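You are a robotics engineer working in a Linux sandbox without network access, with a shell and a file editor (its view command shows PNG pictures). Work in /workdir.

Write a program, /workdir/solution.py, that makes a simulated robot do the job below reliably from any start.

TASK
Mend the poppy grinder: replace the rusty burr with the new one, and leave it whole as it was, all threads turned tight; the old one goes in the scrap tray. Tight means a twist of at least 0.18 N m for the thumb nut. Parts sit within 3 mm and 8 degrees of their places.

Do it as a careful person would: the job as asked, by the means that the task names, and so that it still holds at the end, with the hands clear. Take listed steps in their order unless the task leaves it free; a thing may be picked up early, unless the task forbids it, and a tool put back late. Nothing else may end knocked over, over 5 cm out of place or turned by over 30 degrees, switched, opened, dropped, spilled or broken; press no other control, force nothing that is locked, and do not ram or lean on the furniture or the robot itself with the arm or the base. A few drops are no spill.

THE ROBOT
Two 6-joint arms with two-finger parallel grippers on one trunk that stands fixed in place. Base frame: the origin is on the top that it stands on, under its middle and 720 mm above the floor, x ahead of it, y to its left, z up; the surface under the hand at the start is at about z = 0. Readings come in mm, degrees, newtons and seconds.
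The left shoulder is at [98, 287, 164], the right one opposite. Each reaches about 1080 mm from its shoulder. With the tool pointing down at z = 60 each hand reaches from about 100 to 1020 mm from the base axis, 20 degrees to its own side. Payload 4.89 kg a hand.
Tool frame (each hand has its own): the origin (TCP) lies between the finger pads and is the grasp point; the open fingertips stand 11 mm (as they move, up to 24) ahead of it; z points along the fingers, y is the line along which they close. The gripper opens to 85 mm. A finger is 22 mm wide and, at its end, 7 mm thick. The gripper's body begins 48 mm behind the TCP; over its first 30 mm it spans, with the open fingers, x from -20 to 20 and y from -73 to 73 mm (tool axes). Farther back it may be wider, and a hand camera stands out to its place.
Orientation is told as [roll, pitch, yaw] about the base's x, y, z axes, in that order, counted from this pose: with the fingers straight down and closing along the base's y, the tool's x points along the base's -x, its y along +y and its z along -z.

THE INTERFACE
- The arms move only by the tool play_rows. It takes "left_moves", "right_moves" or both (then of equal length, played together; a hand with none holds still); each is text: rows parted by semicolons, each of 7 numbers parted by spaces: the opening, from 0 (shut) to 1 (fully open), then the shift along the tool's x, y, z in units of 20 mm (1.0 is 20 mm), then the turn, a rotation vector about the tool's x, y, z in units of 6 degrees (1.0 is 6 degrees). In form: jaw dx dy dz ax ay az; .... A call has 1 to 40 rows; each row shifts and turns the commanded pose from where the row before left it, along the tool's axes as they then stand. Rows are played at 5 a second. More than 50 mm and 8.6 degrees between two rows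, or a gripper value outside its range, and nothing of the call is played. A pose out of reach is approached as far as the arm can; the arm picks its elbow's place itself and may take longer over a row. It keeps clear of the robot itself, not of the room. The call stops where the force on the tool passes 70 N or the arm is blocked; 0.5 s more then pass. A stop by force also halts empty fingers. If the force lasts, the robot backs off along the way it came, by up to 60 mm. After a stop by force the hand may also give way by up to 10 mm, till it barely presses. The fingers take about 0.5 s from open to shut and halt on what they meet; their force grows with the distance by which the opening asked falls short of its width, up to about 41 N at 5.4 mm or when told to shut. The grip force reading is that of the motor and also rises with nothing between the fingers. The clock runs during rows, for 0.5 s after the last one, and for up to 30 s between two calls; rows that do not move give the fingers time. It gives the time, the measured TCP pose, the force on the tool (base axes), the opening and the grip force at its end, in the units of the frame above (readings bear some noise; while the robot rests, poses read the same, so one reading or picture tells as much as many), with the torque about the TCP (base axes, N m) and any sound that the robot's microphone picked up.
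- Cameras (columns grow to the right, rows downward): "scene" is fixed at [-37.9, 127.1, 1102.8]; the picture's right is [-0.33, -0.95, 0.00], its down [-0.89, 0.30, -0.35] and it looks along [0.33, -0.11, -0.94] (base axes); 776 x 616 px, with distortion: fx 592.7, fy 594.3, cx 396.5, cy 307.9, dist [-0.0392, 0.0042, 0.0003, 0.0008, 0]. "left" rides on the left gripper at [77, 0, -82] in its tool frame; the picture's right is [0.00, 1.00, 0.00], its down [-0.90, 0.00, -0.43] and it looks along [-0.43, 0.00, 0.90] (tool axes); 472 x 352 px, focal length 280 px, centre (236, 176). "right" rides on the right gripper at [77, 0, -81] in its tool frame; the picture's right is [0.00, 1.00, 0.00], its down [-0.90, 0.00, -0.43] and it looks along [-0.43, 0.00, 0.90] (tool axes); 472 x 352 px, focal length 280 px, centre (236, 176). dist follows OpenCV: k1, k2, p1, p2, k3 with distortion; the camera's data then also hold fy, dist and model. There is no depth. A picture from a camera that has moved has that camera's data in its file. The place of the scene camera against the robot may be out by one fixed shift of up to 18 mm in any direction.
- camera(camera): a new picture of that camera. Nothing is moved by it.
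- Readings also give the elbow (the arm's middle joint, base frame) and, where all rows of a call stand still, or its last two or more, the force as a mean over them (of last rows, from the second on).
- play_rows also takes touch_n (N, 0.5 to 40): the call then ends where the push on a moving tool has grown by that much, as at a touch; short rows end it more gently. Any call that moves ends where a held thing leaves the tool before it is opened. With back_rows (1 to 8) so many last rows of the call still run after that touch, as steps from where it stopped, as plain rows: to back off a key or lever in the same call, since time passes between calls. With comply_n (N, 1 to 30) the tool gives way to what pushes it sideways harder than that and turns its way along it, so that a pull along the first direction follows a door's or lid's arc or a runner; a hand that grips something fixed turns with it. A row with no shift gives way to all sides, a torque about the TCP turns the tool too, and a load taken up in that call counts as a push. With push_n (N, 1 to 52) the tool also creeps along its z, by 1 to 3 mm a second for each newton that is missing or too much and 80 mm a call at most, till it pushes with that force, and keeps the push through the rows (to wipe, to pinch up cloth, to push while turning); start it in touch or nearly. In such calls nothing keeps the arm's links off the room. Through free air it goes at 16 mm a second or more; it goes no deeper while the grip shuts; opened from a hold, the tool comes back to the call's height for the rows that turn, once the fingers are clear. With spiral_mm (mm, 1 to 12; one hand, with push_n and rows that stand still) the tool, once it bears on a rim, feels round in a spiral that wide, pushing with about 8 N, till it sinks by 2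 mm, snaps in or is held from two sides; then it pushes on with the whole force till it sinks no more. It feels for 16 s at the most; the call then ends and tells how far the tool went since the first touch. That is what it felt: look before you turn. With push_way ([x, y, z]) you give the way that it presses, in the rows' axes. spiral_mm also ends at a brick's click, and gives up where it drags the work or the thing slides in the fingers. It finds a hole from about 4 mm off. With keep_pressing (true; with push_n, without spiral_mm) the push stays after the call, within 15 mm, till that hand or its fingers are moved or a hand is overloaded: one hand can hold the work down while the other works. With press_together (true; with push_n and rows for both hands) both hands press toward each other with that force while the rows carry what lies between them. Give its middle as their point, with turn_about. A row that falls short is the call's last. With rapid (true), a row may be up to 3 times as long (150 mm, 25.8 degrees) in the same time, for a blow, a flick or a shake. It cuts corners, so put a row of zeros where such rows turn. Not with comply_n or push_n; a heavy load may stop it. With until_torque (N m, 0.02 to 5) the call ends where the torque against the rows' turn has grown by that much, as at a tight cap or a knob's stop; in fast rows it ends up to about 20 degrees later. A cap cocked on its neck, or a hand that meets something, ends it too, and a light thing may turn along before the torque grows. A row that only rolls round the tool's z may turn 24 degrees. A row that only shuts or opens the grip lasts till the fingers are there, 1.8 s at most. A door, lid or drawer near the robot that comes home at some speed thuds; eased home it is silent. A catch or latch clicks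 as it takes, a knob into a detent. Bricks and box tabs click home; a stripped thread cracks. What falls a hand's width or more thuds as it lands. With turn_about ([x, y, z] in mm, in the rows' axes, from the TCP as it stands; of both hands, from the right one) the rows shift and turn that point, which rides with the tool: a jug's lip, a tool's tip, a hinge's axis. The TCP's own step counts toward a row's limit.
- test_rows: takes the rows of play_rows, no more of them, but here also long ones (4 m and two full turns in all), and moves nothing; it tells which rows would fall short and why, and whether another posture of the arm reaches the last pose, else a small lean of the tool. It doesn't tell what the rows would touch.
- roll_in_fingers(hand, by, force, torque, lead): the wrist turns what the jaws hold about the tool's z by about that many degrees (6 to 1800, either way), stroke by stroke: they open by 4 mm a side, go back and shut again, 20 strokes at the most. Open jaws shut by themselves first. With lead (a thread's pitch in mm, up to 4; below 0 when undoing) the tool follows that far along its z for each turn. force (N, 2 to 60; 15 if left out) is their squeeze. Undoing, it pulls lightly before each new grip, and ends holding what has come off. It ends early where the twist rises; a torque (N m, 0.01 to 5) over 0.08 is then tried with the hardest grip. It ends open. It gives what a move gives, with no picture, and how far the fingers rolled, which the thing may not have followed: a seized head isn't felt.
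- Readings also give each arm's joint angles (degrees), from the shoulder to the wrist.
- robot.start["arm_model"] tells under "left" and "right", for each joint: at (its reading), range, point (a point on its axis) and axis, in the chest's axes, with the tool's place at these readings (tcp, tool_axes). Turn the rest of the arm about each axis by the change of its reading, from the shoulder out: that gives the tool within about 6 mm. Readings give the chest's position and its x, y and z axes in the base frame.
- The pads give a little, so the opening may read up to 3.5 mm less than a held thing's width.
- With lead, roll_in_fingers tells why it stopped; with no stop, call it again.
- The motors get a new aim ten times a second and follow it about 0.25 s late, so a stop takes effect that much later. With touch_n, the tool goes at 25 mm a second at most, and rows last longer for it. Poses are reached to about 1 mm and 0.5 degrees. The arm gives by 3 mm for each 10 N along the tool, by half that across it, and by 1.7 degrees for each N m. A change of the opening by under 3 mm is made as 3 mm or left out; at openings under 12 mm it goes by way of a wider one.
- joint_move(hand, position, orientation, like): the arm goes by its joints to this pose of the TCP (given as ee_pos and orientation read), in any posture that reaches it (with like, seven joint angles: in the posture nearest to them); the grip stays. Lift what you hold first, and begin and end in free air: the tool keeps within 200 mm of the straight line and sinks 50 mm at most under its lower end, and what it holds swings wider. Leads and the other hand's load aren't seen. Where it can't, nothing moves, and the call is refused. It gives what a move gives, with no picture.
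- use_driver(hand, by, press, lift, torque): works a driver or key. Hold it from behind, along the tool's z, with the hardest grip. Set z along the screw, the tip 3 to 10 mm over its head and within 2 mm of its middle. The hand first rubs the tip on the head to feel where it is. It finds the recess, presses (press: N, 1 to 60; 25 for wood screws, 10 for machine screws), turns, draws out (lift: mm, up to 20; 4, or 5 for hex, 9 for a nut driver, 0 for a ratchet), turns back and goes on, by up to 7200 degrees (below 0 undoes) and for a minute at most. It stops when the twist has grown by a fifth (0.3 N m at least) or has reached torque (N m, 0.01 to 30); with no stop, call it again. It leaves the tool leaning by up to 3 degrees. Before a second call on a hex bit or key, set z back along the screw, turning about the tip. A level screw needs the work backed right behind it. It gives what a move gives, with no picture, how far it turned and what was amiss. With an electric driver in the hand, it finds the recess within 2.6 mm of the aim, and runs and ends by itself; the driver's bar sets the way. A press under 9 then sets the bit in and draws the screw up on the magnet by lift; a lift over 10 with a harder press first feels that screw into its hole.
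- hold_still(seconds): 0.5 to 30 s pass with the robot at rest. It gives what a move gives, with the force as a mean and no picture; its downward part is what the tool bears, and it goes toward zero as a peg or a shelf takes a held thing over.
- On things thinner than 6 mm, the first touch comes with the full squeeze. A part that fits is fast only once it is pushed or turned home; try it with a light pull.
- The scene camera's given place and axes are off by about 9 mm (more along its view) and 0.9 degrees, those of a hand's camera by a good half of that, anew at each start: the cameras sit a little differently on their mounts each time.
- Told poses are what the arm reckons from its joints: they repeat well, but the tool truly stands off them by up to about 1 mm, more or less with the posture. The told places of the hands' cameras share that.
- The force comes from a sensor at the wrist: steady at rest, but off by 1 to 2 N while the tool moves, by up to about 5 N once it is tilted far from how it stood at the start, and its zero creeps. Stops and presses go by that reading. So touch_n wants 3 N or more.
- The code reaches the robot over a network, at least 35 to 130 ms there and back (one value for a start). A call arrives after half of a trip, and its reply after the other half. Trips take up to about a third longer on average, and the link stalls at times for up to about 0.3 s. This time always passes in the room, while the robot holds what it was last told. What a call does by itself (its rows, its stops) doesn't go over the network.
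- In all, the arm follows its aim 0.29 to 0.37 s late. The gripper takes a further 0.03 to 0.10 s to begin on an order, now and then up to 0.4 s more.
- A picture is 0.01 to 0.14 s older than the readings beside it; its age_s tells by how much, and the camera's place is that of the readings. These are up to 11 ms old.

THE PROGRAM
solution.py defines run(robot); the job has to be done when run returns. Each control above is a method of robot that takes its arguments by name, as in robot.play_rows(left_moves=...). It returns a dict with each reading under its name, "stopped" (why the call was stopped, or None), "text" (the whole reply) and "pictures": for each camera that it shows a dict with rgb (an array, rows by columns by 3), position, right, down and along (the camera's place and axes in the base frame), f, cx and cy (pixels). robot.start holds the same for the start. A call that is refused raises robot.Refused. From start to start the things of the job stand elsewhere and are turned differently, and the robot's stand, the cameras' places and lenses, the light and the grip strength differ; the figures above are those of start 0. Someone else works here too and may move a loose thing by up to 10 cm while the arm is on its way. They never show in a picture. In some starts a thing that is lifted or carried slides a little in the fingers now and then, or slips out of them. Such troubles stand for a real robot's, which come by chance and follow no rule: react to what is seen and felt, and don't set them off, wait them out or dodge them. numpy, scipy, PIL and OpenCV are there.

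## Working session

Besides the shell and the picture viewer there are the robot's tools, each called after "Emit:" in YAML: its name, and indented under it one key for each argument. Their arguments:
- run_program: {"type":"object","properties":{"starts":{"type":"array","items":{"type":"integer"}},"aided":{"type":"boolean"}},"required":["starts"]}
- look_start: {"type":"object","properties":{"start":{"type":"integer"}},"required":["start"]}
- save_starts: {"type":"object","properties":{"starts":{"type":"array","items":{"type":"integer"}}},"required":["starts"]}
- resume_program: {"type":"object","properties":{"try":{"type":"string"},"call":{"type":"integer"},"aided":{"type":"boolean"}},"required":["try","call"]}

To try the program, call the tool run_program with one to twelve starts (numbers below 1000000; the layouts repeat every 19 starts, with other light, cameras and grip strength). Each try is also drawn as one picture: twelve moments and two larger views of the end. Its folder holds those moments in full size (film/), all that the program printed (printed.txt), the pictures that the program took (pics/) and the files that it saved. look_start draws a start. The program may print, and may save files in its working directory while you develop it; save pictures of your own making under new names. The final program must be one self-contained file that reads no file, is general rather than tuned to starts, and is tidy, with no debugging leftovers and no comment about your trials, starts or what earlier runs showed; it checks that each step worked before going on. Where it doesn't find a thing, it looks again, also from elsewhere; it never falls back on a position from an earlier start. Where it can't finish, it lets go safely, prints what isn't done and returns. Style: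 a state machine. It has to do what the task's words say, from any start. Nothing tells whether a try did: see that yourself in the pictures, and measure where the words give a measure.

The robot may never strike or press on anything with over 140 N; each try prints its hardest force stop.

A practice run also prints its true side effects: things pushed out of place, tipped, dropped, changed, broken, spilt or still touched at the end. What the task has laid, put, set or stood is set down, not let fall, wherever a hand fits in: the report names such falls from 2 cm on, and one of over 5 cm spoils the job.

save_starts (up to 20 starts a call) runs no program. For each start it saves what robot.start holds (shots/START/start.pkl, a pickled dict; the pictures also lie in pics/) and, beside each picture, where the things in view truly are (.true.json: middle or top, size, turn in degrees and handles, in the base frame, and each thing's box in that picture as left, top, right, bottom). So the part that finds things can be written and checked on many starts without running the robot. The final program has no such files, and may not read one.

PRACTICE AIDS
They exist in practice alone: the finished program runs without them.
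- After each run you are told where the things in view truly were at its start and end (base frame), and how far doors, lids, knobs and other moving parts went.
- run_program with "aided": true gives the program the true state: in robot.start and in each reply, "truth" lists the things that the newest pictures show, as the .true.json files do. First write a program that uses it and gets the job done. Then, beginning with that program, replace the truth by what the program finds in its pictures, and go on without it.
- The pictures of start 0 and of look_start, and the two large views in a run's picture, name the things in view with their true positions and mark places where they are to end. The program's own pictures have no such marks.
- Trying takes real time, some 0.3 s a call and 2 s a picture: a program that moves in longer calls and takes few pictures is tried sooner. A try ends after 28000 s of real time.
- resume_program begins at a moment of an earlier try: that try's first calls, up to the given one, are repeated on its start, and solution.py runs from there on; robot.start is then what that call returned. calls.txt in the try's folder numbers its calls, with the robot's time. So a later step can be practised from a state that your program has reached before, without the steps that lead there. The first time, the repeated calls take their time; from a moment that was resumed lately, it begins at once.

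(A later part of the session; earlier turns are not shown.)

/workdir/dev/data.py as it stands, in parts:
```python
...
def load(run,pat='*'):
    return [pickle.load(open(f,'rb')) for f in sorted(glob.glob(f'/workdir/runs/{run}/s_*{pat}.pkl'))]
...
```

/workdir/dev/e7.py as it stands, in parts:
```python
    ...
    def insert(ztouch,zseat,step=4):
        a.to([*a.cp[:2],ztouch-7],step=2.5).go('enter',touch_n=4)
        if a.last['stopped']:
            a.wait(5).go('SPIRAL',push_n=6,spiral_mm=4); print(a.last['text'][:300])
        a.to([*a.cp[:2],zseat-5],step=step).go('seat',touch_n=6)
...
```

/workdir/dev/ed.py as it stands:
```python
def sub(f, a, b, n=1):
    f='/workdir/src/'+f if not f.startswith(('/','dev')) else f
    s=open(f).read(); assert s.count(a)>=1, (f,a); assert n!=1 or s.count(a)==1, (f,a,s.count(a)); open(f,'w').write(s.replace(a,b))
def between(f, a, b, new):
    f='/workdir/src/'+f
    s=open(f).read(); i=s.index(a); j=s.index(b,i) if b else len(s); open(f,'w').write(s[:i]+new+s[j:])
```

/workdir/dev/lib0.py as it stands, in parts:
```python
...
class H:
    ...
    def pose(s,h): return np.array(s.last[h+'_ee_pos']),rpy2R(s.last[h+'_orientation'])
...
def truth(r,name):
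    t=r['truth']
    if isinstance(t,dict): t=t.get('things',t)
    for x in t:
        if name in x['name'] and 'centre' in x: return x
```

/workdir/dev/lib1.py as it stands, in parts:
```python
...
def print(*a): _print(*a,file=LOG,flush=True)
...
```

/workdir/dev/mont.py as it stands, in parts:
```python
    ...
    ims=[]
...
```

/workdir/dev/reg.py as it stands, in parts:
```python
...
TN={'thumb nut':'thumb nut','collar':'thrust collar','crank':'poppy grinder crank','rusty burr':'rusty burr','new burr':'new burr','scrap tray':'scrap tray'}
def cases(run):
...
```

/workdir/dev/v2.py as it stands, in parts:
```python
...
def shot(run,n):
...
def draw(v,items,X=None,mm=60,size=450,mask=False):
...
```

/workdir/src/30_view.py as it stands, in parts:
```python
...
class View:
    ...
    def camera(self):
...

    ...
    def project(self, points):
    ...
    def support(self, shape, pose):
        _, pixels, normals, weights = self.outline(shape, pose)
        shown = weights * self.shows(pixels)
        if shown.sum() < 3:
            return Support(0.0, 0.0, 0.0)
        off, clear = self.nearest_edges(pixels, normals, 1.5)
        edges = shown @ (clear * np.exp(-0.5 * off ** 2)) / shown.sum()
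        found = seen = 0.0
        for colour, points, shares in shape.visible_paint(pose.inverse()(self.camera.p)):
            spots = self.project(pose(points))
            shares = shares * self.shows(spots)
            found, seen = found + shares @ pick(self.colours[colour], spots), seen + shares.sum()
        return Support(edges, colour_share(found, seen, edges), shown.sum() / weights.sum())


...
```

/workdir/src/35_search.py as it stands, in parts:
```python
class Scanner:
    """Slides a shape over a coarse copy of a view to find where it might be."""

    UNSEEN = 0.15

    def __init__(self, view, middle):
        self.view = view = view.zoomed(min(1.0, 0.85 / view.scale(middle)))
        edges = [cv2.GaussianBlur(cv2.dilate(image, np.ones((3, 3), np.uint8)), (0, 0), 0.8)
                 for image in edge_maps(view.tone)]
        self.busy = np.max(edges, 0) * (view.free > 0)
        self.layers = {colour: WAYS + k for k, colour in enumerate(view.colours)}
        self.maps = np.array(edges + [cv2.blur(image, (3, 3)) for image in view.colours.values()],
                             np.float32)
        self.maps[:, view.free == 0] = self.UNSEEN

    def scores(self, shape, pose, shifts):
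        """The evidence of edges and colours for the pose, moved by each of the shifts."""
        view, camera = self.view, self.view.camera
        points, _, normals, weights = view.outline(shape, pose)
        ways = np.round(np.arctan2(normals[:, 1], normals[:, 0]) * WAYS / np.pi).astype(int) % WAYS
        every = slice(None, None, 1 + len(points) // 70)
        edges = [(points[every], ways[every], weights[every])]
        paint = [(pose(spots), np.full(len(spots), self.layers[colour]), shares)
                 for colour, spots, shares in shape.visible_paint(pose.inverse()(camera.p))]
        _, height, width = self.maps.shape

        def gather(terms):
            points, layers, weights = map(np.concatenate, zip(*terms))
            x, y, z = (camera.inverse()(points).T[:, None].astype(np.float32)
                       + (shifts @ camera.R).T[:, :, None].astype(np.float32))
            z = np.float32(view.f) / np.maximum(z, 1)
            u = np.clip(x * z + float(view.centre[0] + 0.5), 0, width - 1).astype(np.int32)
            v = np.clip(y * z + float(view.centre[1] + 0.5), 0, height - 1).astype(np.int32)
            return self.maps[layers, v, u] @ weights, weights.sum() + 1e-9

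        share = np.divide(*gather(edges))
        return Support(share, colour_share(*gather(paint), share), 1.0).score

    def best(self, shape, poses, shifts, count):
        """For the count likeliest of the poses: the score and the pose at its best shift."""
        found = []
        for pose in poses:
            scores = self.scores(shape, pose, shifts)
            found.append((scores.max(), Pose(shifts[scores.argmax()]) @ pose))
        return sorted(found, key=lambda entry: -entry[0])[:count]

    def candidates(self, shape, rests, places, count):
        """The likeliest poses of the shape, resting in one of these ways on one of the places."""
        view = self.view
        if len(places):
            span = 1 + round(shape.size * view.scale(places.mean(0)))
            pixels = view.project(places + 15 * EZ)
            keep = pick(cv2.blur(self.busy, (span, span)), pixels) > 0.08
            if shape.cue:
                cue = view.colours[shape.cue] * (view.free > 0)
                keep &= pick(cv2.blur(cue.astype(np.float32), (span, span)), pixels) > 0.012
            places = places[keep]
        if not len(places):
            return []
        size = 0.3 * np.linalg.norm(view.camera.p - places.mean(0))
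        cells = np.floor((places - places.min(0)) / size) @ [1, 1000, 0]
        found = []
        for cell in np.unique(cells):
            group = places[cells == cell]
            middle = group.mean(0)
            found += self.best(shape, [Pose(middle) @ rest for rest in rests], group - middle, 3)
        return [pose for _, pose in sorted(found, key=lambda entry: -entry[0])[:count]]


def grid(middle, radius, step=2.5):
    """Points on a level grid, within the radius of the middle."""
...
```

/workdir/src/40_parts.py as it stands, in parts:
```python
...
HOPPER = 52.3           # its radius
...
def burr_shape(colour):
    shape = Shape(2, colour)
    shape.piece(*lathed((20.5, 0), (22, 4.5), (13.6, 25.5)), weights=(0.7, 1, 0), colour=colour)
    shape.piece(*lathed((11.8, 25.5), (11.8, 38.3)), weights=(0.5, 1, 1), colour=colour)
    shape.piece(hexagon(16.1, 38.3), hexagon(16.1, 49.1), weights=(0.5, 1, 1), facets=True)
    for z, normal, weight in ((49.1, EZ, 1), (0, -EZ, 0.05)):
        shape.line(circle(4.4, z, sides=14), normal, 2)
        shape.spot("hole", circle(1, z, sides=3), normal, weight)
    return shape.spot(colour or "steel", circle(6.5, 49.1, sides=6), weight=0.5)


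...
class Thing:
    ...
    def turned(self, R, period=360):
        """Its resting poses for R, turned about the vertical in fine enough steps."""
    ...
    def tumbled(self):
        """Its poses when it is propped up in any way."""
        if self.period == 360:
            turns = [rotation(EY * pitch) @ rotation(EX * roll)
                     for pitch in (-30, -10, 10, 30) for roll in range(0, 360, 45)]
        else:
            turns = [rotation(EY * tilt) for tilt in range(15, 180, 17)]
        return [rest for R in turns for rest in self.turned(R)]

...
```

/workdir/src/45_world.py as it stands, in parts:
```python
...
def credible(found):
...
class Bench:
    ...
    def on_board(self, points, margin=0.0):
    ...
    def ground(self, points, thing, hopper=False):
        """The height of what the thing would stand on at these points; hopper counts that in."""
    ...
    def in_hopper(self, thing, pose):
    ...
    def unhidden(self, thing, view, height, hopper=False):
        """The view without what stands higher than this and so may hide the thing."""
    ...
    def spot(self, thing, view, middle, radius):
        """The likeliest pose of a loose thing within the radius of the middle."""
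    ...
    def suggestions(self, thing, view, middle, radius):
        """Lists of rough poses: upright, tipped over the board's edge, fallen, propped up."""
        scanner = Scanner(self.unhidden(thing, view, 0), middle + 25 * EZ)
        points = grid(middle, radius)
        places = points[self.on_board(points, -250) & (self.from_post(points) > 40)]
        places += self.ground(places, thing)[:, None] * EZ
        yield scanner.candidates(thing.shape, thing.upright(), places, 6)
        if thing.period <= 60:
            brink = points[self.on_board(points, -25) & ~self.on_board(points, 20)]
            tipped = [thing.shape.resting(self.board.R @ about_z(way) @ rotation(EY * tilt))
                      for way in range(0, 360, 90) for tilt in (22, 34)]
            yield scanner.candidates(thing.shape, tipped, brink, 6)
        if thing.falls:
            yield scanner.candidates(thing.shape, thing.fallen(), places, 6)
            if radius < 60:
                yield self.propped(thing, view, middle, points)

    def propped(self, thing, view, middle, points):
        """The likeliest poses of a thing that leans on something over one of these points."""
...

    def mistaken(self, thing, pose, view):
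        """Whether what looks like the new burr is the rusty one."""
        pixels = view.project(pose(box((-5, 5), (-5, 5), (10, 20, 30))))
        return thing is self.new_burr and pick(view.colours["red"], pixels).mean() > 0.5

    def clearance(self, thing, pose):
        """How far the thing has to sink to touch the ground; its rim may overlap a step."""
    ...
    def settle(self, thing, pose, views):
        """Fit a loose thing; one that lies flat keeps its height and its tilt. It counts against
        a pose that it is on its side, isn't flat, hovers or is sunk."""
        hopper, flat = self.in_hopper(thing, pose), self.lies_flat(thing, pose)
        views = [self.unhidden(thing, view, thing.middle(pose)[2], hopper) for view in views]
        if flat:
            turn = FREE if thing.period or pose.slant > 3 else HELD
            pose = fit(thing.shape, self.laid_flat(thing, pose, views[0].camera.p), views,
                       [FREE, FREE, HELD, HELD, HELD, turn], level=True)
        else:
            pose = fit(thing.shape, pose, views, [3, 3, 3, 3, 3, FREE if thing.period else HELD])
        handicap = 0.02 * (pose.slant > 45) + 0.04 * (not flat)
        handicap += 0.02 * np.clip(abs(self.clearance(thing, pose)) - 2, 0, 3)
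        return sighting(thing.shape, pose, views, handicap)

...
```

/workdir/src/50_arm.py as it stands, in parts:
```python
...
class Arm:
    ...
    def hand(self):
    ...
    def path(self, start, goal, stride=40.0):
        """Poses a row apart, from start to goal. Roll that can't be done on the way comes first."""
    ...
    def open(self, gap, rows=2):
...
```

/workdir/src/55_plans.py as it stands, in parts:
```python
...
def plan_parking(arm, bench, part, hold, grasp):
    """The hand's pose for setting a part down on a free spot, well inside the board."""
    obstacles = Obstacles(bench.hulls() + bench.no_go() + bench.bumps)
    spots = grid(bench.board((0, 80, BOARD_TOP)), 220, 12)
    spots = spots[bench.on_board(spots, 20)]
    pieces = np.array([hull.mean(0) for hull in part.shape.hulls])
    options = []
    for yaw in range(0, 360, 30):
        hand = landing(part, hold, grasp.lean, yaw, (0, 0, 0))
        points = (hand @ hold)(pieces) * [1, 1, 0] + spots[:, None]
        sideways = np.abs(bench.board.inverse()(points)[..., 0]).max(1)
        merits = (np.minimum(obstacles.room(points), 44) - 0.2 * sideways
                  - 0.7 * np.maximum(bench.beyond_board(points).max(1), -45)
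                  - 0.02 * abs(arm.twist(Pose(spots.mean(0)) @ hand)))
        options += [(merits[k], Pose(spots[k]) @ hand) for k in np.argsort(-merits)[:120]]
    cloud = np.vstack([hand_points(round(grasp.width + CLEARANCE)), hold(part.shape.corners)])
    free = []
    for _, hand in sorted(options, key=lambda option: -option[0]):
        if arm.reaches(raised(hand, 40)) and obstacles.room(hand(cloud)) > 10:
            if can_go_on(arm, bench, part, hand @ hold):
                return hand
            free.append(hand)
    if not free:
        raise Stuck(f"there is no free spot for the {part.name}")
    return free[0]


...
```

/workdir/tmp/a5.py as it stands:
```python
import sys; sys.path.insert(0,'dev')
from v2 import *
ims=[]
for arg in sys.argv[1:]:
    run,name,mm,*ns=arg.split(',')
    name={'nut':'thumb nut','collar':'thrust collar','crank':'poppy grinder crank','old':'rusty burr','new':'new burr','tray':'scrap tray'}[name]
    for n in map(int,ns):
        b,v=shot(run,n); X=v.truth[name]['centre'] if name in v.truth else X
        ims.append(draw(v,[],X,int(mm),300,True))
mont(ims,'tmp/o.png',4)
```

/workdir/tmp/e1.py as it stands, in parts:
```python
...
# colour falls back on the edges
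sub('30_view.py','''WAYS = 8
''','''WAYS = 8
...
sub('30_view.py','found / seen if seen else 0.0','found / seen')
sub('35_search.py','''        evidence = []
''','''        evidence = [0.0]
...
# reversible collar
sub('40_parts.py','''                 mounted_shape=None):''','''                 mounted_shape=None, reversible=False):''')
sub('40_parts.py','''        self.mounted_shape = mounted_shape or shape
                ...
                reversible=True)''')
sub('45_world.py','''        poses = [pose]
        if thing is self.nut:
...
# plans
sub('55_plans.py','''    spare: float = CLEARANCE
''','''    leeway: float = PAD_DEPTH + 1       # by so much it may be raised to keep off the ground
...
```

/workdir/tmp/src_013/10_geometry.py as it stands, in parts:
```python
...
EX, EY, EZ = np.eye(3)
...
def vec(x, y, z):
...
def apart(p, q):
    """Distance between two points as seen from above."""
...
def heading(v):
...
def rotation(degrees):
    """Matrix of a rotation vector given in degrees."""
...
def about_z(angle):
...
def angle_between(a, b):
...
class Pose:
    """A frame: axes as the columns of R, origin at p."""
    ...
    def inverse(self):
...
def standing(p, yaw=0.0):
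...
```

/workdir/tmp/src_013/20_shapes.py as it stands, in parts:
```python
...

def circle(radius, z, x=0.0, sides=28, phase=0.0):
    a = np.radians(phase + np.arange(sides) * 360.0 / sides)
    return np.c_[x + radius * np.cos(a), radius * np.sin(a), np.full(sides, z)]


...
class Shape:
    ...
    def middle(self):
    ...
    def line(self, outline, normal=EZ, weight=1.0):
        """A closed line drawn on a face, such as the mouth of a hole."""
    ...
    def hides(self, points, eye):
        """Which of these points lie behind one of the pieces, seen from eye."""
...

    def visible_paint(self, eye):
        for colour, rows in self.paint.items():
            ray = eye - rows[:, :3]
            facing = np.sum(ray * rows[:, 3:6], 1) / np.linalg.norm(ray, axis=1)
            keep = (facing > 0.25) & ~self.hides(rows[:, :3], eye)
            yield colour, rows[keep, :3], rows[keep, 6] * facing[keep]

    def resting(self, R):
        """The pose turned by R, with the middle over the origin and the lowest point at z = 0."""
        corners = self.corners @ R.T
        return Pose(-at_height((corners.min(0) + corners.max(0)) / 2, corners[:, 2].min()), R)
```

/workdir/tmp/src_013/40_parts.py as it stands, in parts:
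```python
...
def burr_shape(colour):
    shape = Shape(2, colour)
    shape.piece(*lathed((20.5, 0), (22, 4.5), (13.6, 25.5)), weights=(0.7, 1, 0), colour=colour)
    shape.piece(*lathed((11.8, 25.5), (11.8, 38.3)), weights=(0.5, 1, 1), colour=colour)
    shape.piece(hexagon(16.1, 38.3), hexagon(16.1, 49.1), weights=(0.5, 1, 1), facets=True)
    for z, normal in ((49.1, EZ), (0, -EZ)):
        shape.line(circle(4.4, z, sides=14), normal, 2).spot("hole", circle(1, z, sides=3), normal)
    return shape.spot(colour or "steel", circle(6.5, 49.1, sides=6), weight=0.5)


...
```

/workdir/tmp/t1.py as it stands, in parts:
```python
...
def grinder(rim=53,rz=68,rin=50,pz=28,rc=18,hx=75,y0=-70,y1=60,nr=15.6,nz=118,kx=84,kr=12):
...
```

View /workdir/tmp/o.png

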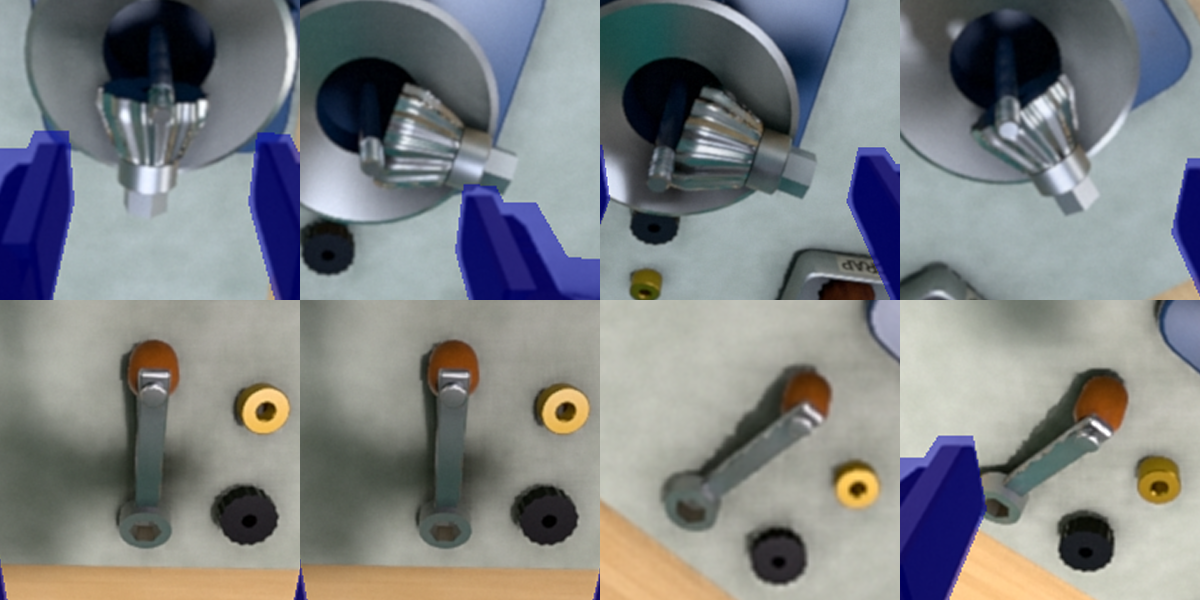

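```bash
cd /workdir && python3 - <<'E'
import sys; sys.path.insert(0,'dev')
from ed import *
between('20_shapes.py','    def visible_paint','    def resting','''    def visible_paint(self, pose, eye):
        """Colour, places and weights of the spots. Steel mirrors: only level faces are sure of it."""
        eye = pose.inverse()(eye)
        for colour, rows in self.paint.items():
            ray = eye - rows[:, :3]
            facing = np.sum(ray * rows[:, 3:6], 1) / np.linalg.norm(ray, axis=1)
            keep = (facing > 0.25) & ~self.hides(rows[:, :3], eye)
            if colour == "steel":
                keep &= rows[:, 3:6] @ pose.R[2] > 0.98
            yield colour, pose(rows[keep, :3]), rows[keep, 6] * facing[keep]

''')
sub('30_view.py','''in shape.visible_paint(pose.inverse()(self.camera.p)):
            spots = self.project(pose(points))''','''in shape.visible_paint(pose, self.camera.p):
            spots = self.project(points)''')
sub('35_search.py','''        paint = [(pose(spots), np.full(len(spots), self.layers[colour]), shares)
                 for colour, spots, shares in shape.visible_paint(pose.inverse()(camera.p))]''','''        paint = [(spots, np.full(len(spots), self.layers[colour]), shares)
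                 for colour, spots, shares in shape.visible_paint(pose, camera.p)]''')
sub('45_world.py','''        """Lists of rough poses: upright, tipped over the board's edge, fallen, propped up."""
''','''        """Lists of rough poses: as it was, upright, tipped over the board's edge, fallen, propped up."""
        if thing.pose is not None and apart(thing.last_place, middle) < radius:
            yield [thing.pose]
''')
sub('45_world.py','''        handicap = 0.02 * (pose.slant > 45) + 0.04 * (not flat)
''','''        handicap = 0.02 * (pose.slant > 45) + 0.04 * (not flat) + 0.07 * (not self.on_board(pose.p, -120))
''')
sub('45_world.py',"a pose that it is on its side, isn't flat, hovers or is sunk.","a pose that it is on its side, isn't flat, is far from the board, hovers or is sunk.")
E
cat > tmp/a9.py <<'E'
import sys; sys.path.insert(0,'dev')
from v2 import *
ims=[]
for n in (43,45,46):
    b,v=shot('014_start122',n); th=b.new_burr
    R=about_z(83)@rotation(EY*75); tp=Pose((252,82,83),R)@Pose(-th.shape.middle)
    s=max((b.settle(th,tp@standing((0,0,0),r),[v]) for r in (0,15,30,45)),key=lambda s:s.score); print(n,v.hand.p,th.middle(s.pose),np.round(s.support,2),s.score,b.clearance(th,s.pose),b.in_hopper(th,s.pose))
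    mid=vec(250,75,0); rad=25
    if n==45: mid,rad=b.grinder.p,HOPPER
    for p in b.propped(th,v,mid,grid(mid,rad)):
        f=b.settle(th,p,[v]); print('   ',th.middle(p).round(),round(p.tilt),round(heading(p.axis)),np.round(f.support,2),round(f.score,2))
    ims.append(draw(b.unhidden(th,v,80,True),[(th.shape,s.pose)],(252,82,83),50,400,True))
cv2.imwrite('tmp/o.png',np.hstack(ims))
E
python3 tmp/a9.py
```

```text
43 [248.8  72.4 114.1] [250.49779204  81.2679461   84.76696578] [0.51 0.66 0.94] 0.5110526327551761 -1.5471701738816463 True
    [250.  69.  96.] 32 -177 [0.26 0.03 0.92] 0.13
    [241.  55.  88.] 66 -140 [0.3  0.03 0.86] 0.1
    [263.  55.  93.] 15 -85 [0.24 0.94 0.9 ] 0.44
    [249.  50.  81.] 66 -158 [0.24 0.02 0.84] 0.09
    [268.  60.  96.] 32 -103 [0.19 0.94 0.88] 0.39
    [262.  55.  93.] 15 -67 [0.24 0.94 0.9 ] 0.46
    [235.  49.  89.] 32 -158 [0.24 0.02 0.84] 0.11
    [245.  52.  82.] 83 -158 [0.23 0.04 0.92] 0.09
    [252.  63.  93.] 32 147 [0.28 0.06 0.95] 0.16
    [249.  60.  83.] 83 147 [0.23 0.91 0.95] 0.45
    [228.  80.  90.] 83 165 [0.21 0.09 1.  ] 0.1
    [245.  67.  90.] 66 165 [0.28 0.84 0.95] 0.44
45 [247.3  45.1 159.9] [252.34492738  80.80590216  84.50849027] [0.66 0.86 0.84] 0.6779477191176415 1.9668096319056971 True
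    [239.  41.  84.] 32 -140 [0.34 0.42 0.89] 0.33
    [242.  51.  86.] 66 -122 [0.32 0.77 0.87] 0.4
    [246.  34.  94.] 15 -103 [0.29 0.96 0.83] 0.52
    [240.  43.  84.] 32 -158 [0.36 0.69 0.85] 0.45
    [241.  59.  84.] 32 128 [0.28 0.5  0.95] 0.3
    [203.  37. 104.] 66 -103 [0.25 0.94 1.  ] 0.47
    [203.  38.  99.] 83 -103 [0.29 0.91 1.  ] 0.47
    [217.  59. 101.] 32 0 [0.29 0.84 1.  ] 0.41
    [245.  34.  90.] 32 -103 [0.3  0.9  0.88] 0.46
    [239.  47.  84.] 49 -122 [0.29 0.54 0.86] 0.33
    [231.  27.  96.] 15 73 [0.25 0.61 0.87] 0.35
    [249.  42.  86.] 15 -67 [0.3  0.96 0.8 ] 0.46
46 [236.6  56.6 113.4] [252.46199064  81.85218851  83.71796674] [0.67 0.87 0.84] 0.689215876306636 -0.9673081814475424 True
    [240.  49.  83.] 83 -122 [0.23 0.93 0.91] 0.39
    [243.  50.  81.] 66 -140 [0.26 0.02 0.87] 0.1
    [251.  50.  82.] 66 -103 [0.26 0.03 0.82] 0.11
    [243.  52.  80.] 100 -122 [0.2  0.72 0.93] 0.29
    [252.  56.  71.] 100 55 [0.39 0.43 0.81] 0.28
    [242.  58.  91.] 49 -122 [0.24 0.61 0.76] 0.33
    [237.  65.  92.] 32 -67 [0.25 0.21 0.91] 0.2
    [232.  65.  98.] 66 -85 [0.17 0.94 0.91] 0.42
    [244.  51.  82.] 83 -140 [0.24 0.54 0.91] 0.24
    [237.  49.  87.] 66 -122 [0.21 0.02 0.84] 0.08
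    [245.  48.  81.] 15 -158 [0.28 0.7  0.75] 0.39
    [232.  60.  92.] 32 -30 [0.22 0.23 0.85] 0.19
```

View /workdir/tmp/o.png

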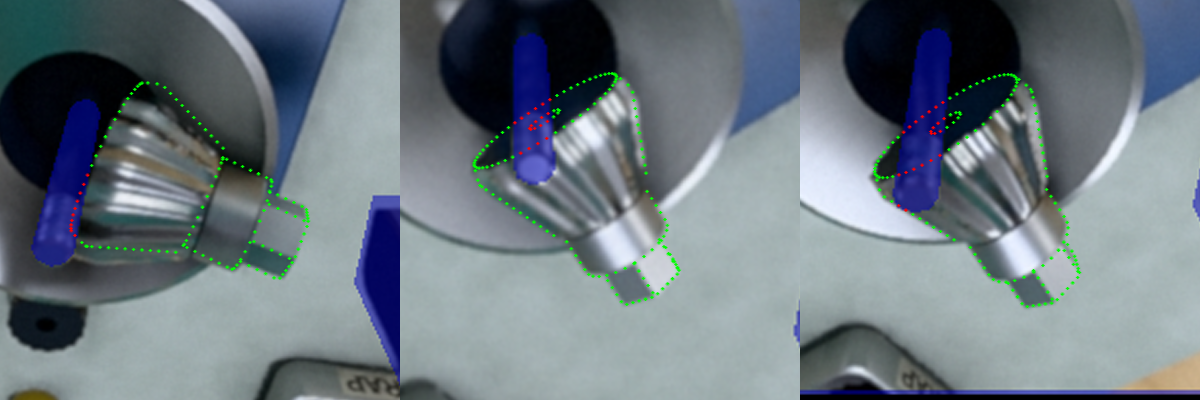

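```bash
cd /workdir && python3 - <<'E'
import sys; sys.path.insert(0,'dev')
from ed import *
sub('20_shapes.py','''        """Colour, places and weights of the spots. Steel mirrors: only level faces are sure of it."""
''','''        """For each colour: its name, and the places and weights of the spots that show it."""
''')
sub('20_shapes.py','''            if colour == "steel":
                keep &= rows[:, 3:6] @ pose.R[2] > 0.98
''','''            keep &= rows[:, 3:6] @ pose.R[2] > UPWARD.get(colour, -2)
''')
sub('20_shapes.py','''def circle(''','''UPWARD = {"steel": 0.98, "hole": 0.8}   # bright metal mirrors: these show only on faces that look up


def circle(''')
sub('40_parts.py','''    for z, normal, weight in ((49.1, EZ, 1), (0, -EZ, 0.05)):
        shape.line(circle(4.4, z, sides=14), normal, 2)
        shape.spot("hole", circle(1, z, sides=3), normal, weight)
''','''    for z, normal in ((49.1, EZ), (0, -EZ)):
        shape.line(circle(4.4, z, sides=14), normal, 2).spot("hole", circle(1, z, sides=3), normal)
''')
sub('40_parts.py','''        """Its poses when it is propped up in any way."""''','''        """For each way in which it may be propped up, its poses."""''')
sub('40_parts.py','return [rest for R in turns for rest in self.turned(R)]','return [self.turned(R) for R in turns]')
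between('45_world.py','        found = []\n        for rest in thing.tumbled','    def mistaken','''
        def best_place(rest):
            corners = rest(thing.shape.corners[::5])
            heights = (self.ground(points[:, None] + corners, thing, hopper) - corners[:, 2]).max(1)
            shifts = points + heights[:, None] * EZ - middle
            return scanner.best(thing.shape, [Pose(middle) @ rest], shifts, 1)[0]

        found = [entry for rests in thing.tumbled() for entry in top(map(best_place, rests), 2)]
        return [pose for _, pose in top(found, 14)]

''')
sub('35_search.py','return sorted(found, key=lambda entry: -entry[0])[:count]\n','return top(found, count)\n')
sub('35_search.py','in sorted(found, key=lambda entry: -entry[0])[:count]]','in top(found, count)]')
sub('35_search.py','class Scanner:','''def top(scored, count=None):
    """So many of the best pairs of a score and a pose."""
    return sorted(scored, key=lambda entry: -entry[0])[:count]


class Scanner:''')
sub('55_plans.py','sorted(options, key=lambda option: -option[0])','top(options)')
E
python3 tmp/a9.py | awk '$NF>0.5 || $NF=="True"'; python3 tmp/a8.py | tail -1;  for s in 129 119; do grep -B4 -m1 'no way' runs/014_start$s/log.txt | sed 's/^ *//' | cut -c1-130; done; grep -B28 -m1 "catch the thread" runs/014_start114/log.txt | sed 's/  */ /g' | cut -c1-150
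```

```text
43 [248.8  72.4 114.1] [250.49779204  81.2679461   84.76696578] [0.51 0.66 0.94] 0.5110526327551761 -1.5471701738816463 True
45 [247.3  45.1 159.9] [252.34492738  80.80590216  84.50849027] [0.66 0.86 0.84] 0.6779477191176415 1.9668096319056971 True
    [246.  34.  94.] 15 -103 [0.29 0.96 0.83] 0.52
46 [236.6  56.6 113.4] [252.46199064  81.85218851  83.71796674] [0.67 0.87 0.84] 0.6857240880618958 -0.9673081814475424 True
53 55
spot collar 278.6 80.8 72.5 yaw 41.1 tilt 65.7 s 0.73 e 0.67 c 0.98 v 0.95 err -1.1 -0.4 1.1 0.4s
132 239.4 r10 282.5 84.9 103.3 | 0.2 0.0 80.0 | F 0.2 0.0 0.0 | Tz 0.01 | g 84.8    
133   shot 46
refine collar 279.1 80.3 71.3 yaw 41.5 tilt 66.7 s 0.73 e 0.67 c 0.98 v 0.83 err -0.6 -0.8 -0.2 0.1s
!! FETCH: there is no way to grip the collar where it lies
spot collar 443.2 64.5 24.0 yaw -166.2 tilt 90.0 s 0.83 e 0.76 c 1.00 v 0.67 err 0.1 1.0 1.0 0.1s
74 157.4 r7  436.8 63.1 101.6 | 0.0 0.1 47.7 | F 0.3 0.1 0.7 | Tz 0.0 | g 85.2    
75   shot 23
refine collar 443.6 64.2 24.0 yaw -164.8 tilt 90.0 s 0.77 e 0.69 c 0.94 v 0.74 err 0.5 0.5 1.0 0.1s
!! FETCH: there is no way to grip the collar where it lies
 # nut 423.0 -29.0 35.0 yaw 48.0 tilt 0 [27.0, 43.0]
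369 shot 124
 spot_in_hand thumb nut 422.7 -29.9 27.0 yaw 0.2 tilt 0.4 s 0.76 e 0.61 c 0.99 v 0.72 err -0.3 -0.9 0.1 0.0s
== mount thumb nut
370 633.0 r20 239.1 39.1 151.2 | -0.1 0.1 -150.0 | F 0.0 0.4 -0.1 | Tz 0.01 | g 29.7 
 # nut 248.0 45.0 127.0 yaw -75.0 tilt 50 [105.0, 148.0]
371 shot 125
 spot_in_hand thumb nut 241.3 40.3 110.5 yaw -150.0 tilt 13.0 s 0.41 e 0.15 c 0.91 v 0.80 err -8.3 -5.6 -8.6 0.0s
372 634.3 r3 239.3 39.0 144.0 | -0.1 0.1 -150.0 | F 0.1 0.3 0.6 | Tz 0.03 | g 29.7 
373 635.8 r8 239.4 39.5 138.4 | -0.1 0.1 -150.0 | F 0.1 0.4 1.9 | Tz 0.01 | g 29.7 touch_n=5 the force on the tool changed by as much 
374 648.7 r5 244.9 43.0 130.0 | 0.6 0.8 -150.2 | F 0.1 0.7 1.7 | Tz 0.02 | g 29.7 push_n=6,spiral_mm=4 it sank and bears again, or is held from [5.5, 
375 649.9 r3 245.3 43.4 129.8 | 0.6 0.8 -150.2 | F 0.6 0.8 1.6 | Tz 0.02 | g 29.7 touch_n=5 the force on the tool changed by as much 
== start_thread thumb nut
376 654.8 r40 249.8 40.4 131.3 | 0.2 1.7 106.8 | F 0.6 -0.4 1.8 | Tz 0.01 | g 29.7 until_torque=0.15 the torque grew by the amount asked; the 
377 656.0 r3 249.8 40.3 134.3 | 0.2 1.6 106.8 | F 0.2 0.3 -0.2 | Tz 0.0 | g 29.7 
378 657.8 r6 244.9 43.4 131.6 | 0.5 1.0 -150.1 | F 0.1 0.3 -0.1 | Tz 0.01 | g 29.7 
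379 659.1 r4 245.6 43.7 129.6 | 0.4 0.9 -150.3 | F 0.2 0.4 1.0 | Tz 0.01 | g 29.7 touch_n=4 the force on the tool changed by as much 
380 667.9 r5 247.9 45.6 123.1 | 0.3 1.2 -150.2 | F 0.4 0.3 2.2 | Tz 0.02 | g 29.7 push_n=6,spiral_mm=3 it sank and bears again, or is held from [2.0, 
381 669.8 r40 249.2 42.3 121.9 | 0.9 1.4 177.9 | F 0.7 -1.2 1.2 | Tz 0.03 | g 29.7 until_torque=0.15 the torque grew by the amount asked; the 
382 671.0 r3 249.2 42.4 124.8 | 0.9 1.4 177.9 | F 0.0 -0.4 0.0 | Tz 0.01 | g 29.7 
383 672.3 r3 247.6 46.2 124.9 | 0.4 1.2 -149.8 | F 0.1 0.3 -0.1 | Tz 0.01 | g 29.7 
384 673.7 r4 247.8 46.7 122.2 | 0.4 1.2 -149.9 | F 0.3 0.2 0.9 | Tz 0.01 | g 29.7 touch_n=4 the force on the tool changed by as much 
385 678.8 r5 249.6 47.1 111.9 | 0.6 1.2 -149.9 | F -0.2 0.7 1.2 | Tz 0.01 | g 29.7 push_n=6,spiral_mm=3 it sank and bears again, or is held from [1.5,
386 680.4 r40 252.0 45.4 112.4 | 0.9 1.3 -171.3 | F -0.1 -1.1 0.9 | Tz 0.03 | g 29.7 until_torque=0.15 the torque grew by the amount asked; the 
387 681.6 r3 252.0 45.4 115.7 | 0.8 1.4 -171.4 | F -0.1 0.2 -0.5 | Tz 0.0 | g 29.7 
388 682.6 r2 249.8 47.6 113.8 | 0.3 1.3 -150.2 | F -0.1 0.5 0.1 | Tz 0.01 | g 29.7 
389 684.0 r4 250.4 47.8 111.8 | 0.3 1.3 -150.3 | F 0.1 0.7 0.8 | Tz 0.01 | g 29.7 touch_n=4 the force on the tool changed by as much 
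390 688.0 r5 251.1 47.5 106.8 | 0.3 1.3 -150.3 | F 0.2 0.4 1.5 | Tz 0.02 | g 29.7 push_n=6,spiral_mm=3 it sank and bears again, or is held from [0.8, 
!! START_THREAD: the thumb nut doesn't catch the thread
```

```bash
cd /workdir && grep -h spot_in_hand runs/01[234]_*/log.txt | awk '{for(i=1;i<=NF;i++) if($i=="e"){e=$(i+1)}; k=$2 " " int(e*10)/10; n[k]++} END{for(k in n) print k, n[k]}' | sort | awk '{a[$1]=a[$1] "  " $2 ":" $3} END{for(k in a) print k, a[k]}'; grep spot_in_hand runs/01[234]_*/log.txt | awk '{for(i=1;i<=NF;i++) if($i=="e"&&$(i+1)<0.4) print}' | sed 's/log.txt: *spot_in_hand//; s/runs.//' | cut -c1-140; cat > tmp/a10.py <<'E'
import sys; sys.path.insert(0,'dev')
from v2 import *
for n in (43,45,46):
    b,v=shot('014_start122',n); th=b.new_burr
    R=about_z(83)@rotation(EY*75); tp=Pose((252,82,83.5),R)@Pose(-th.shape.middle)
    mid=vec(250,75,63)
    sc=Scanner(b.unhidden(th,v,77,True),mid)
    print(n,'true',sc.scores(th.shape,tp,grid(vec(0,0,0),3,1)).max())
    points=grid(vec(250,75,0),25); out=[]
    for rests in th.tumbled():
        for rest in rests:
            corners = rest(th.shape.corners[::5])
            heights = (b.ground(points[:, None] + corners, th, True) - corners[:, 2]).max(1)
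            s,p=sc.best(th.shape, [Pose(mid) @ rest], points + heights[:, None] * EZ - mid, 1)[0]
            out.append((s,p))
    for k,(s,p) in enumerate(top(out)):
        if k<2 or angle_between(p.axis,tp.axis)<14: print('  ',k,round(s,2),th.middle(p).round(),round(p.tilt),round(heading(p.axis)))
E
python3 tmp/a10.py;  python3 tmp/a5.py 014_start119,collar,70,22,23 014_start114,nut,50,124,125
```

```text
new   0.4:6  0.5:15  0.6:43  0.7:19
thumb   0.1:4  0.2:2  0.4:12  0.5:51  0.6:77  0.7:6  0.8:5
crank   0.2:4  0.3:10  0.4:11  0.5:12  0.6:65  0.7:116  0.8:28
rusty   0.4:2  0.5:24  0.6:41  0.7:2
collar   0.4:3  0.5:13  0.6:80  0.7:57  0.8:2
012_start109/ crank 250.3 -32.6 32.8 yaw -103.5 tilt 78.1 s 0.54 e 0.32 c 1.00 v 0.72 err -2.3 1.2 -5.8 dyaw -4.5 0.0s
012_start109/ crank 262.9 -234.4 33.7 yaw -157.2 tilt 91.1 s 0.52 e 0.31 c 0.96 v 0.84 err 1.9 -0.5 2.5 dyaw 3.8 0.1s
012_start109/ crank 266.0 89.6 33.6 yaw -0.6 tilt 4.3 s 0.41 e 0.30 c 0.70 v 0.84 err -1.4 -1.2 -4.1 dyaw 5.4 0.0s
012_start111/ crank 406.7 41.3 47.0 yaw -87.5 tilt 93.5 s 0.50 e 0.27 c 0.97 v 0.84 err -0.6 1.7 4.9 dyaw 5.5 0.0s
012_start111/ crank 402.6 62.3 34.8 yaw -87.7 tilt 8.1 s 0.47 e 0.25 c 0.92 v 0.82 err 0.6 1.4 -2.6 dyaw 8.3 0.1s
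013_start112/ crank 449.2 64.4 42.0 yaw -92.1 tilt 89.6 s 0.50 e 0.39 c 0.75 v 0.60 err -1.2 1.8 0.0 dyaw 0.9 0.1s
013_start112/ crank 357.8 -27.5 54.9 yaw 32.2 tilt 89.5 s 0.53 e 0.38 c 0.83 v 0.59 err -0.5 -1.6 -0.3 dyaw 1.2 0.1s
013_start116/ crank 231.8 8.9 112.2 yaw -96.0 tilt 3.8 s 0.47 e 0.39 c 0.72 v 0.75 err 0.7 1.7 -3.2 dyaw 0.0 0.1s
014_start114/ thumb nut 241.3 40.3 110.5 yaw -150.0 tilt 13.0 s 0.41 e 0.15 c 0.91 v 0.80 err -8.3 -5.6 -8.6 0.0s
014_start114/ thumb nut 398.3 29.4 26.0 yaw 60.1 tilt 12.0 s 0.29 e 0.11 c 0.68 v 0.79 err 6.2 9.9 -8.1 0.0s
014_start114/ thumb nut 337.3 32.8 26.3 yaw -29.9 tilt 12.6 s 0.29 e 0.12 c 0.68 v 0.81 err 10.8 -7.0 -8.8 0.1s
014_start114/ thumb nut 411.1 -28.4 25.7 yaw 59.8 tilt 0.4 s 0.38 e 0.15 c 0.86 v 0.82 err 6.1 10.6 -9.2 0.0s
014_start124/ crank 551.1 244.4 39.7 yaw 172.7 tilt 86.5 s 0.54 e 0.31 c 0.90 v 0.82 err 2.1 1.4 5.2 dyaw -0.3 0.0s
014_start124/ crank 482.8 209.1 44.3 yaw -177.3 tilt 7.1 s 0.45 e 0.32 c 0.78 v 0.85 err 2.1 2.5 5.4 dyaw 6.7 0.0s
014_start124/ crank 388.7 67.6 43.1 yaw -2.8 tilt 0.8 s 0.46 e 0.24 c 0.78 v 0.80 err -0.8 -4.7 1.4 dyaw 4.2 0.0s
014_start125/ crank 392.7 110.8 44.3 yaw -2.5 tilt 11.1 s 0.45 e 0.28 c 0.83 v 0.80 err -1.8 -2.7 2.1 dyaw 4.5 0.1s
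014_start126/ thumb nut 376.8 74.3 41.2 yaw 139.9 tilt 90.6 s 0.43 e 0.20 c 0.88 v 0.54 err -0.4 -1.5 -0.9 0.1s
014_start126/ thumb nut 386.2 -16.8 56.0 yaw 116.1 tilt 90.0 s 0.42 e 0.20 c 0.88 v 0.52 err -0.4 -1.6 -0.0 0.0s
014_start127/ crank 268.1 -139.0 38.7 yaw 88.6 tilt 90.3 s 0.50 e 0.37 c 0.80 v 0.55 err -1.2 -2.0 2.9 dyaw -2.4 0.1s
014_start127/ crank 399.7 41.2 55.7 yaw 179.8 tilt 90.2 s 0.49 e 0.34 c 0.83 v 0.55 err 1.9 -1.6 3.6 dyaw -3.2 0.0s
43 true 0.6079134833154909
   0 0.62 [246.  59.  78.] 168 165
   1 0.61 [250.  69.  96.] 32 -177
   27 0.58 [259.  81.  82.] 83 92
   49 0.56 [250.  79.  82.] 83 73
   86 0.51 [252.  80.  87.] 66 92
   176 0.39 [250.  70.  81.] 66 73
45 true 0.61261706284537
   0 0.62 [242.  60.  85.] 32 128
   1 0.6 [239.  57.  89.] 32 110
   38 0.54 [248.  75.  88.] 66 73
   51 0.51 [252.  80.  87.] 66 92
   58 0.5 [250.  82.  84.] 83 73
   82 0.46 [249.  81.  82.] 83 92
46 true 0.6510959744704717
   0 0.58 [237.  65.  92.] 32 -67
   1 0.58 [233.  65.  96.] 32 -85
   71 0.48 [239.  57.  83.] 66 92
   74 0.48 [250.  82.  84.] 83 73
   79 0.46 [249.  81.  82.] 83 92
   83 0.44 [245.  75.  89.] 66 73
```

View /workdir/tmp/o.png

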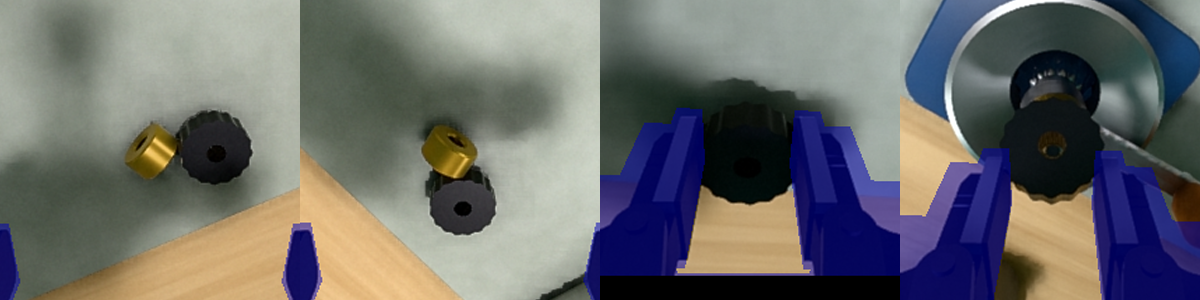

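```bash
cd /workdir && cat > dev/hop.py <<'E'
import sys; sys.path.insert(0,'dev')
from reg import *
import collections
if not os.path.exists('tmp/hop.pkl') or os.environ.get('NEW'):
    C=[]
    for run in sorted(os.path.basename(d) for d in glob.glob('runs/01[2-9]_*')):
        cnt=collections.Counter()
        for n,kind,name,rest in cases(run):
            if kind!='spot' or name=='scrap tray': continue
            d=pickle.load(open('runs/%s/v_%03d.pkl'%(run,n),'rb')); tr=[t for t in d['truth'] or [] if t['name']==TN[name]]
            if not tr: continue
            tr=tr[0]; c=tr['centre']
            if apart(c,d['grinder'][0])<60 and c[2]>60 and tr['tilt']>10 and d['hand'][0][2]<175 and apart(d['hand'][0],c)<45:
                key=(name,round(tr['tilt']/10)); cnt[key]+=1
                if cnt[key]<=(3 if 'burr' not in name else 5): C.append((run,n,name))
    pickle.dump(C,open('tmp/hop.pkl','wb'))
C=pickle.load(open('tmp/hop.pkl','rb')); st=collections.defaultdict(list)
for run,n,name in C:
    if len(sys.argv)>1 and sys.argv[1] not in name: continue
    b,v=shot(run,n); t={t.name:t for t in b.things}[name]; t.pose=None; tr=v.truth[TN[name]]; t0=time.process_time()
    f=b.spot(t,v,np.array(tr['centre'])+[6,-5,0],25); s,e,dt=line(t,f,tr)
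    st[name].append((credible(f) and e<6 and abs(dt)<10,credible(f) and e<12,time.process_time()-t0))
    if os.environ.get('V') and not st[name][-1][0]: print(run,n,name,s)
for k,a in st.items(): a=np.array(a,float); print(k,len(a),'good %d near %d'%tuple(a[:,:2].sum(0)),'cpu %.1f'%a[:,2].mean())
E
python3 dev/hop.py; rm -rf tmp/sA tmp/sB; cp -r src tmp/sA; cp -r src tmp/sB
sed -i 's/top(map(best_place, rests), 2)/top(map(best_place, rests), 8)/; s/top(found, 14)/top(found, 60)/' tmp/sA/45_world.py
python3 - <<'E'
import sys; sys.path.insert(0,'dev')
from ed import *
sub('/workdir/tmp/sB/35_search.py','''        self.layers =''','''        edges = [1.25 * image - 0.7 * cv2.blur(image, (11, 11)) for image in edges]
        self.layers =''')
E
(SRC=tmp/sA python3 dev/hop.py > tmp/A.out &) ; SRC=tmp/sB python3 dev/hop.py; sleep 45; cat tmp/A.out
```

```text
thumb nut 35 good 17 near 27 cpu 0.4
rusty burr 7 good 7 near 7 cpu 0.5
collar 23 good 18 near 21 cpu 0.3
new burr 10 good 2 near 2 cpu 0.5
thumb nut 35 good 20 near 31 cpu 0.3
rusty burr 7 good 7 near 7 cpu 0.4
collar 23 good 17 near 20 cpu 0.3
new burr 10 good 2 near 2 cpu 0.5
thumb nut 35 good 19 near 32 cpu 0.5
rusty burr 7 good 7 near 7 cpu 0.6
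collar 23 good 17 near 21 cpu 0.4
new burr 10 good 2 near 2 cpu 0.7
```

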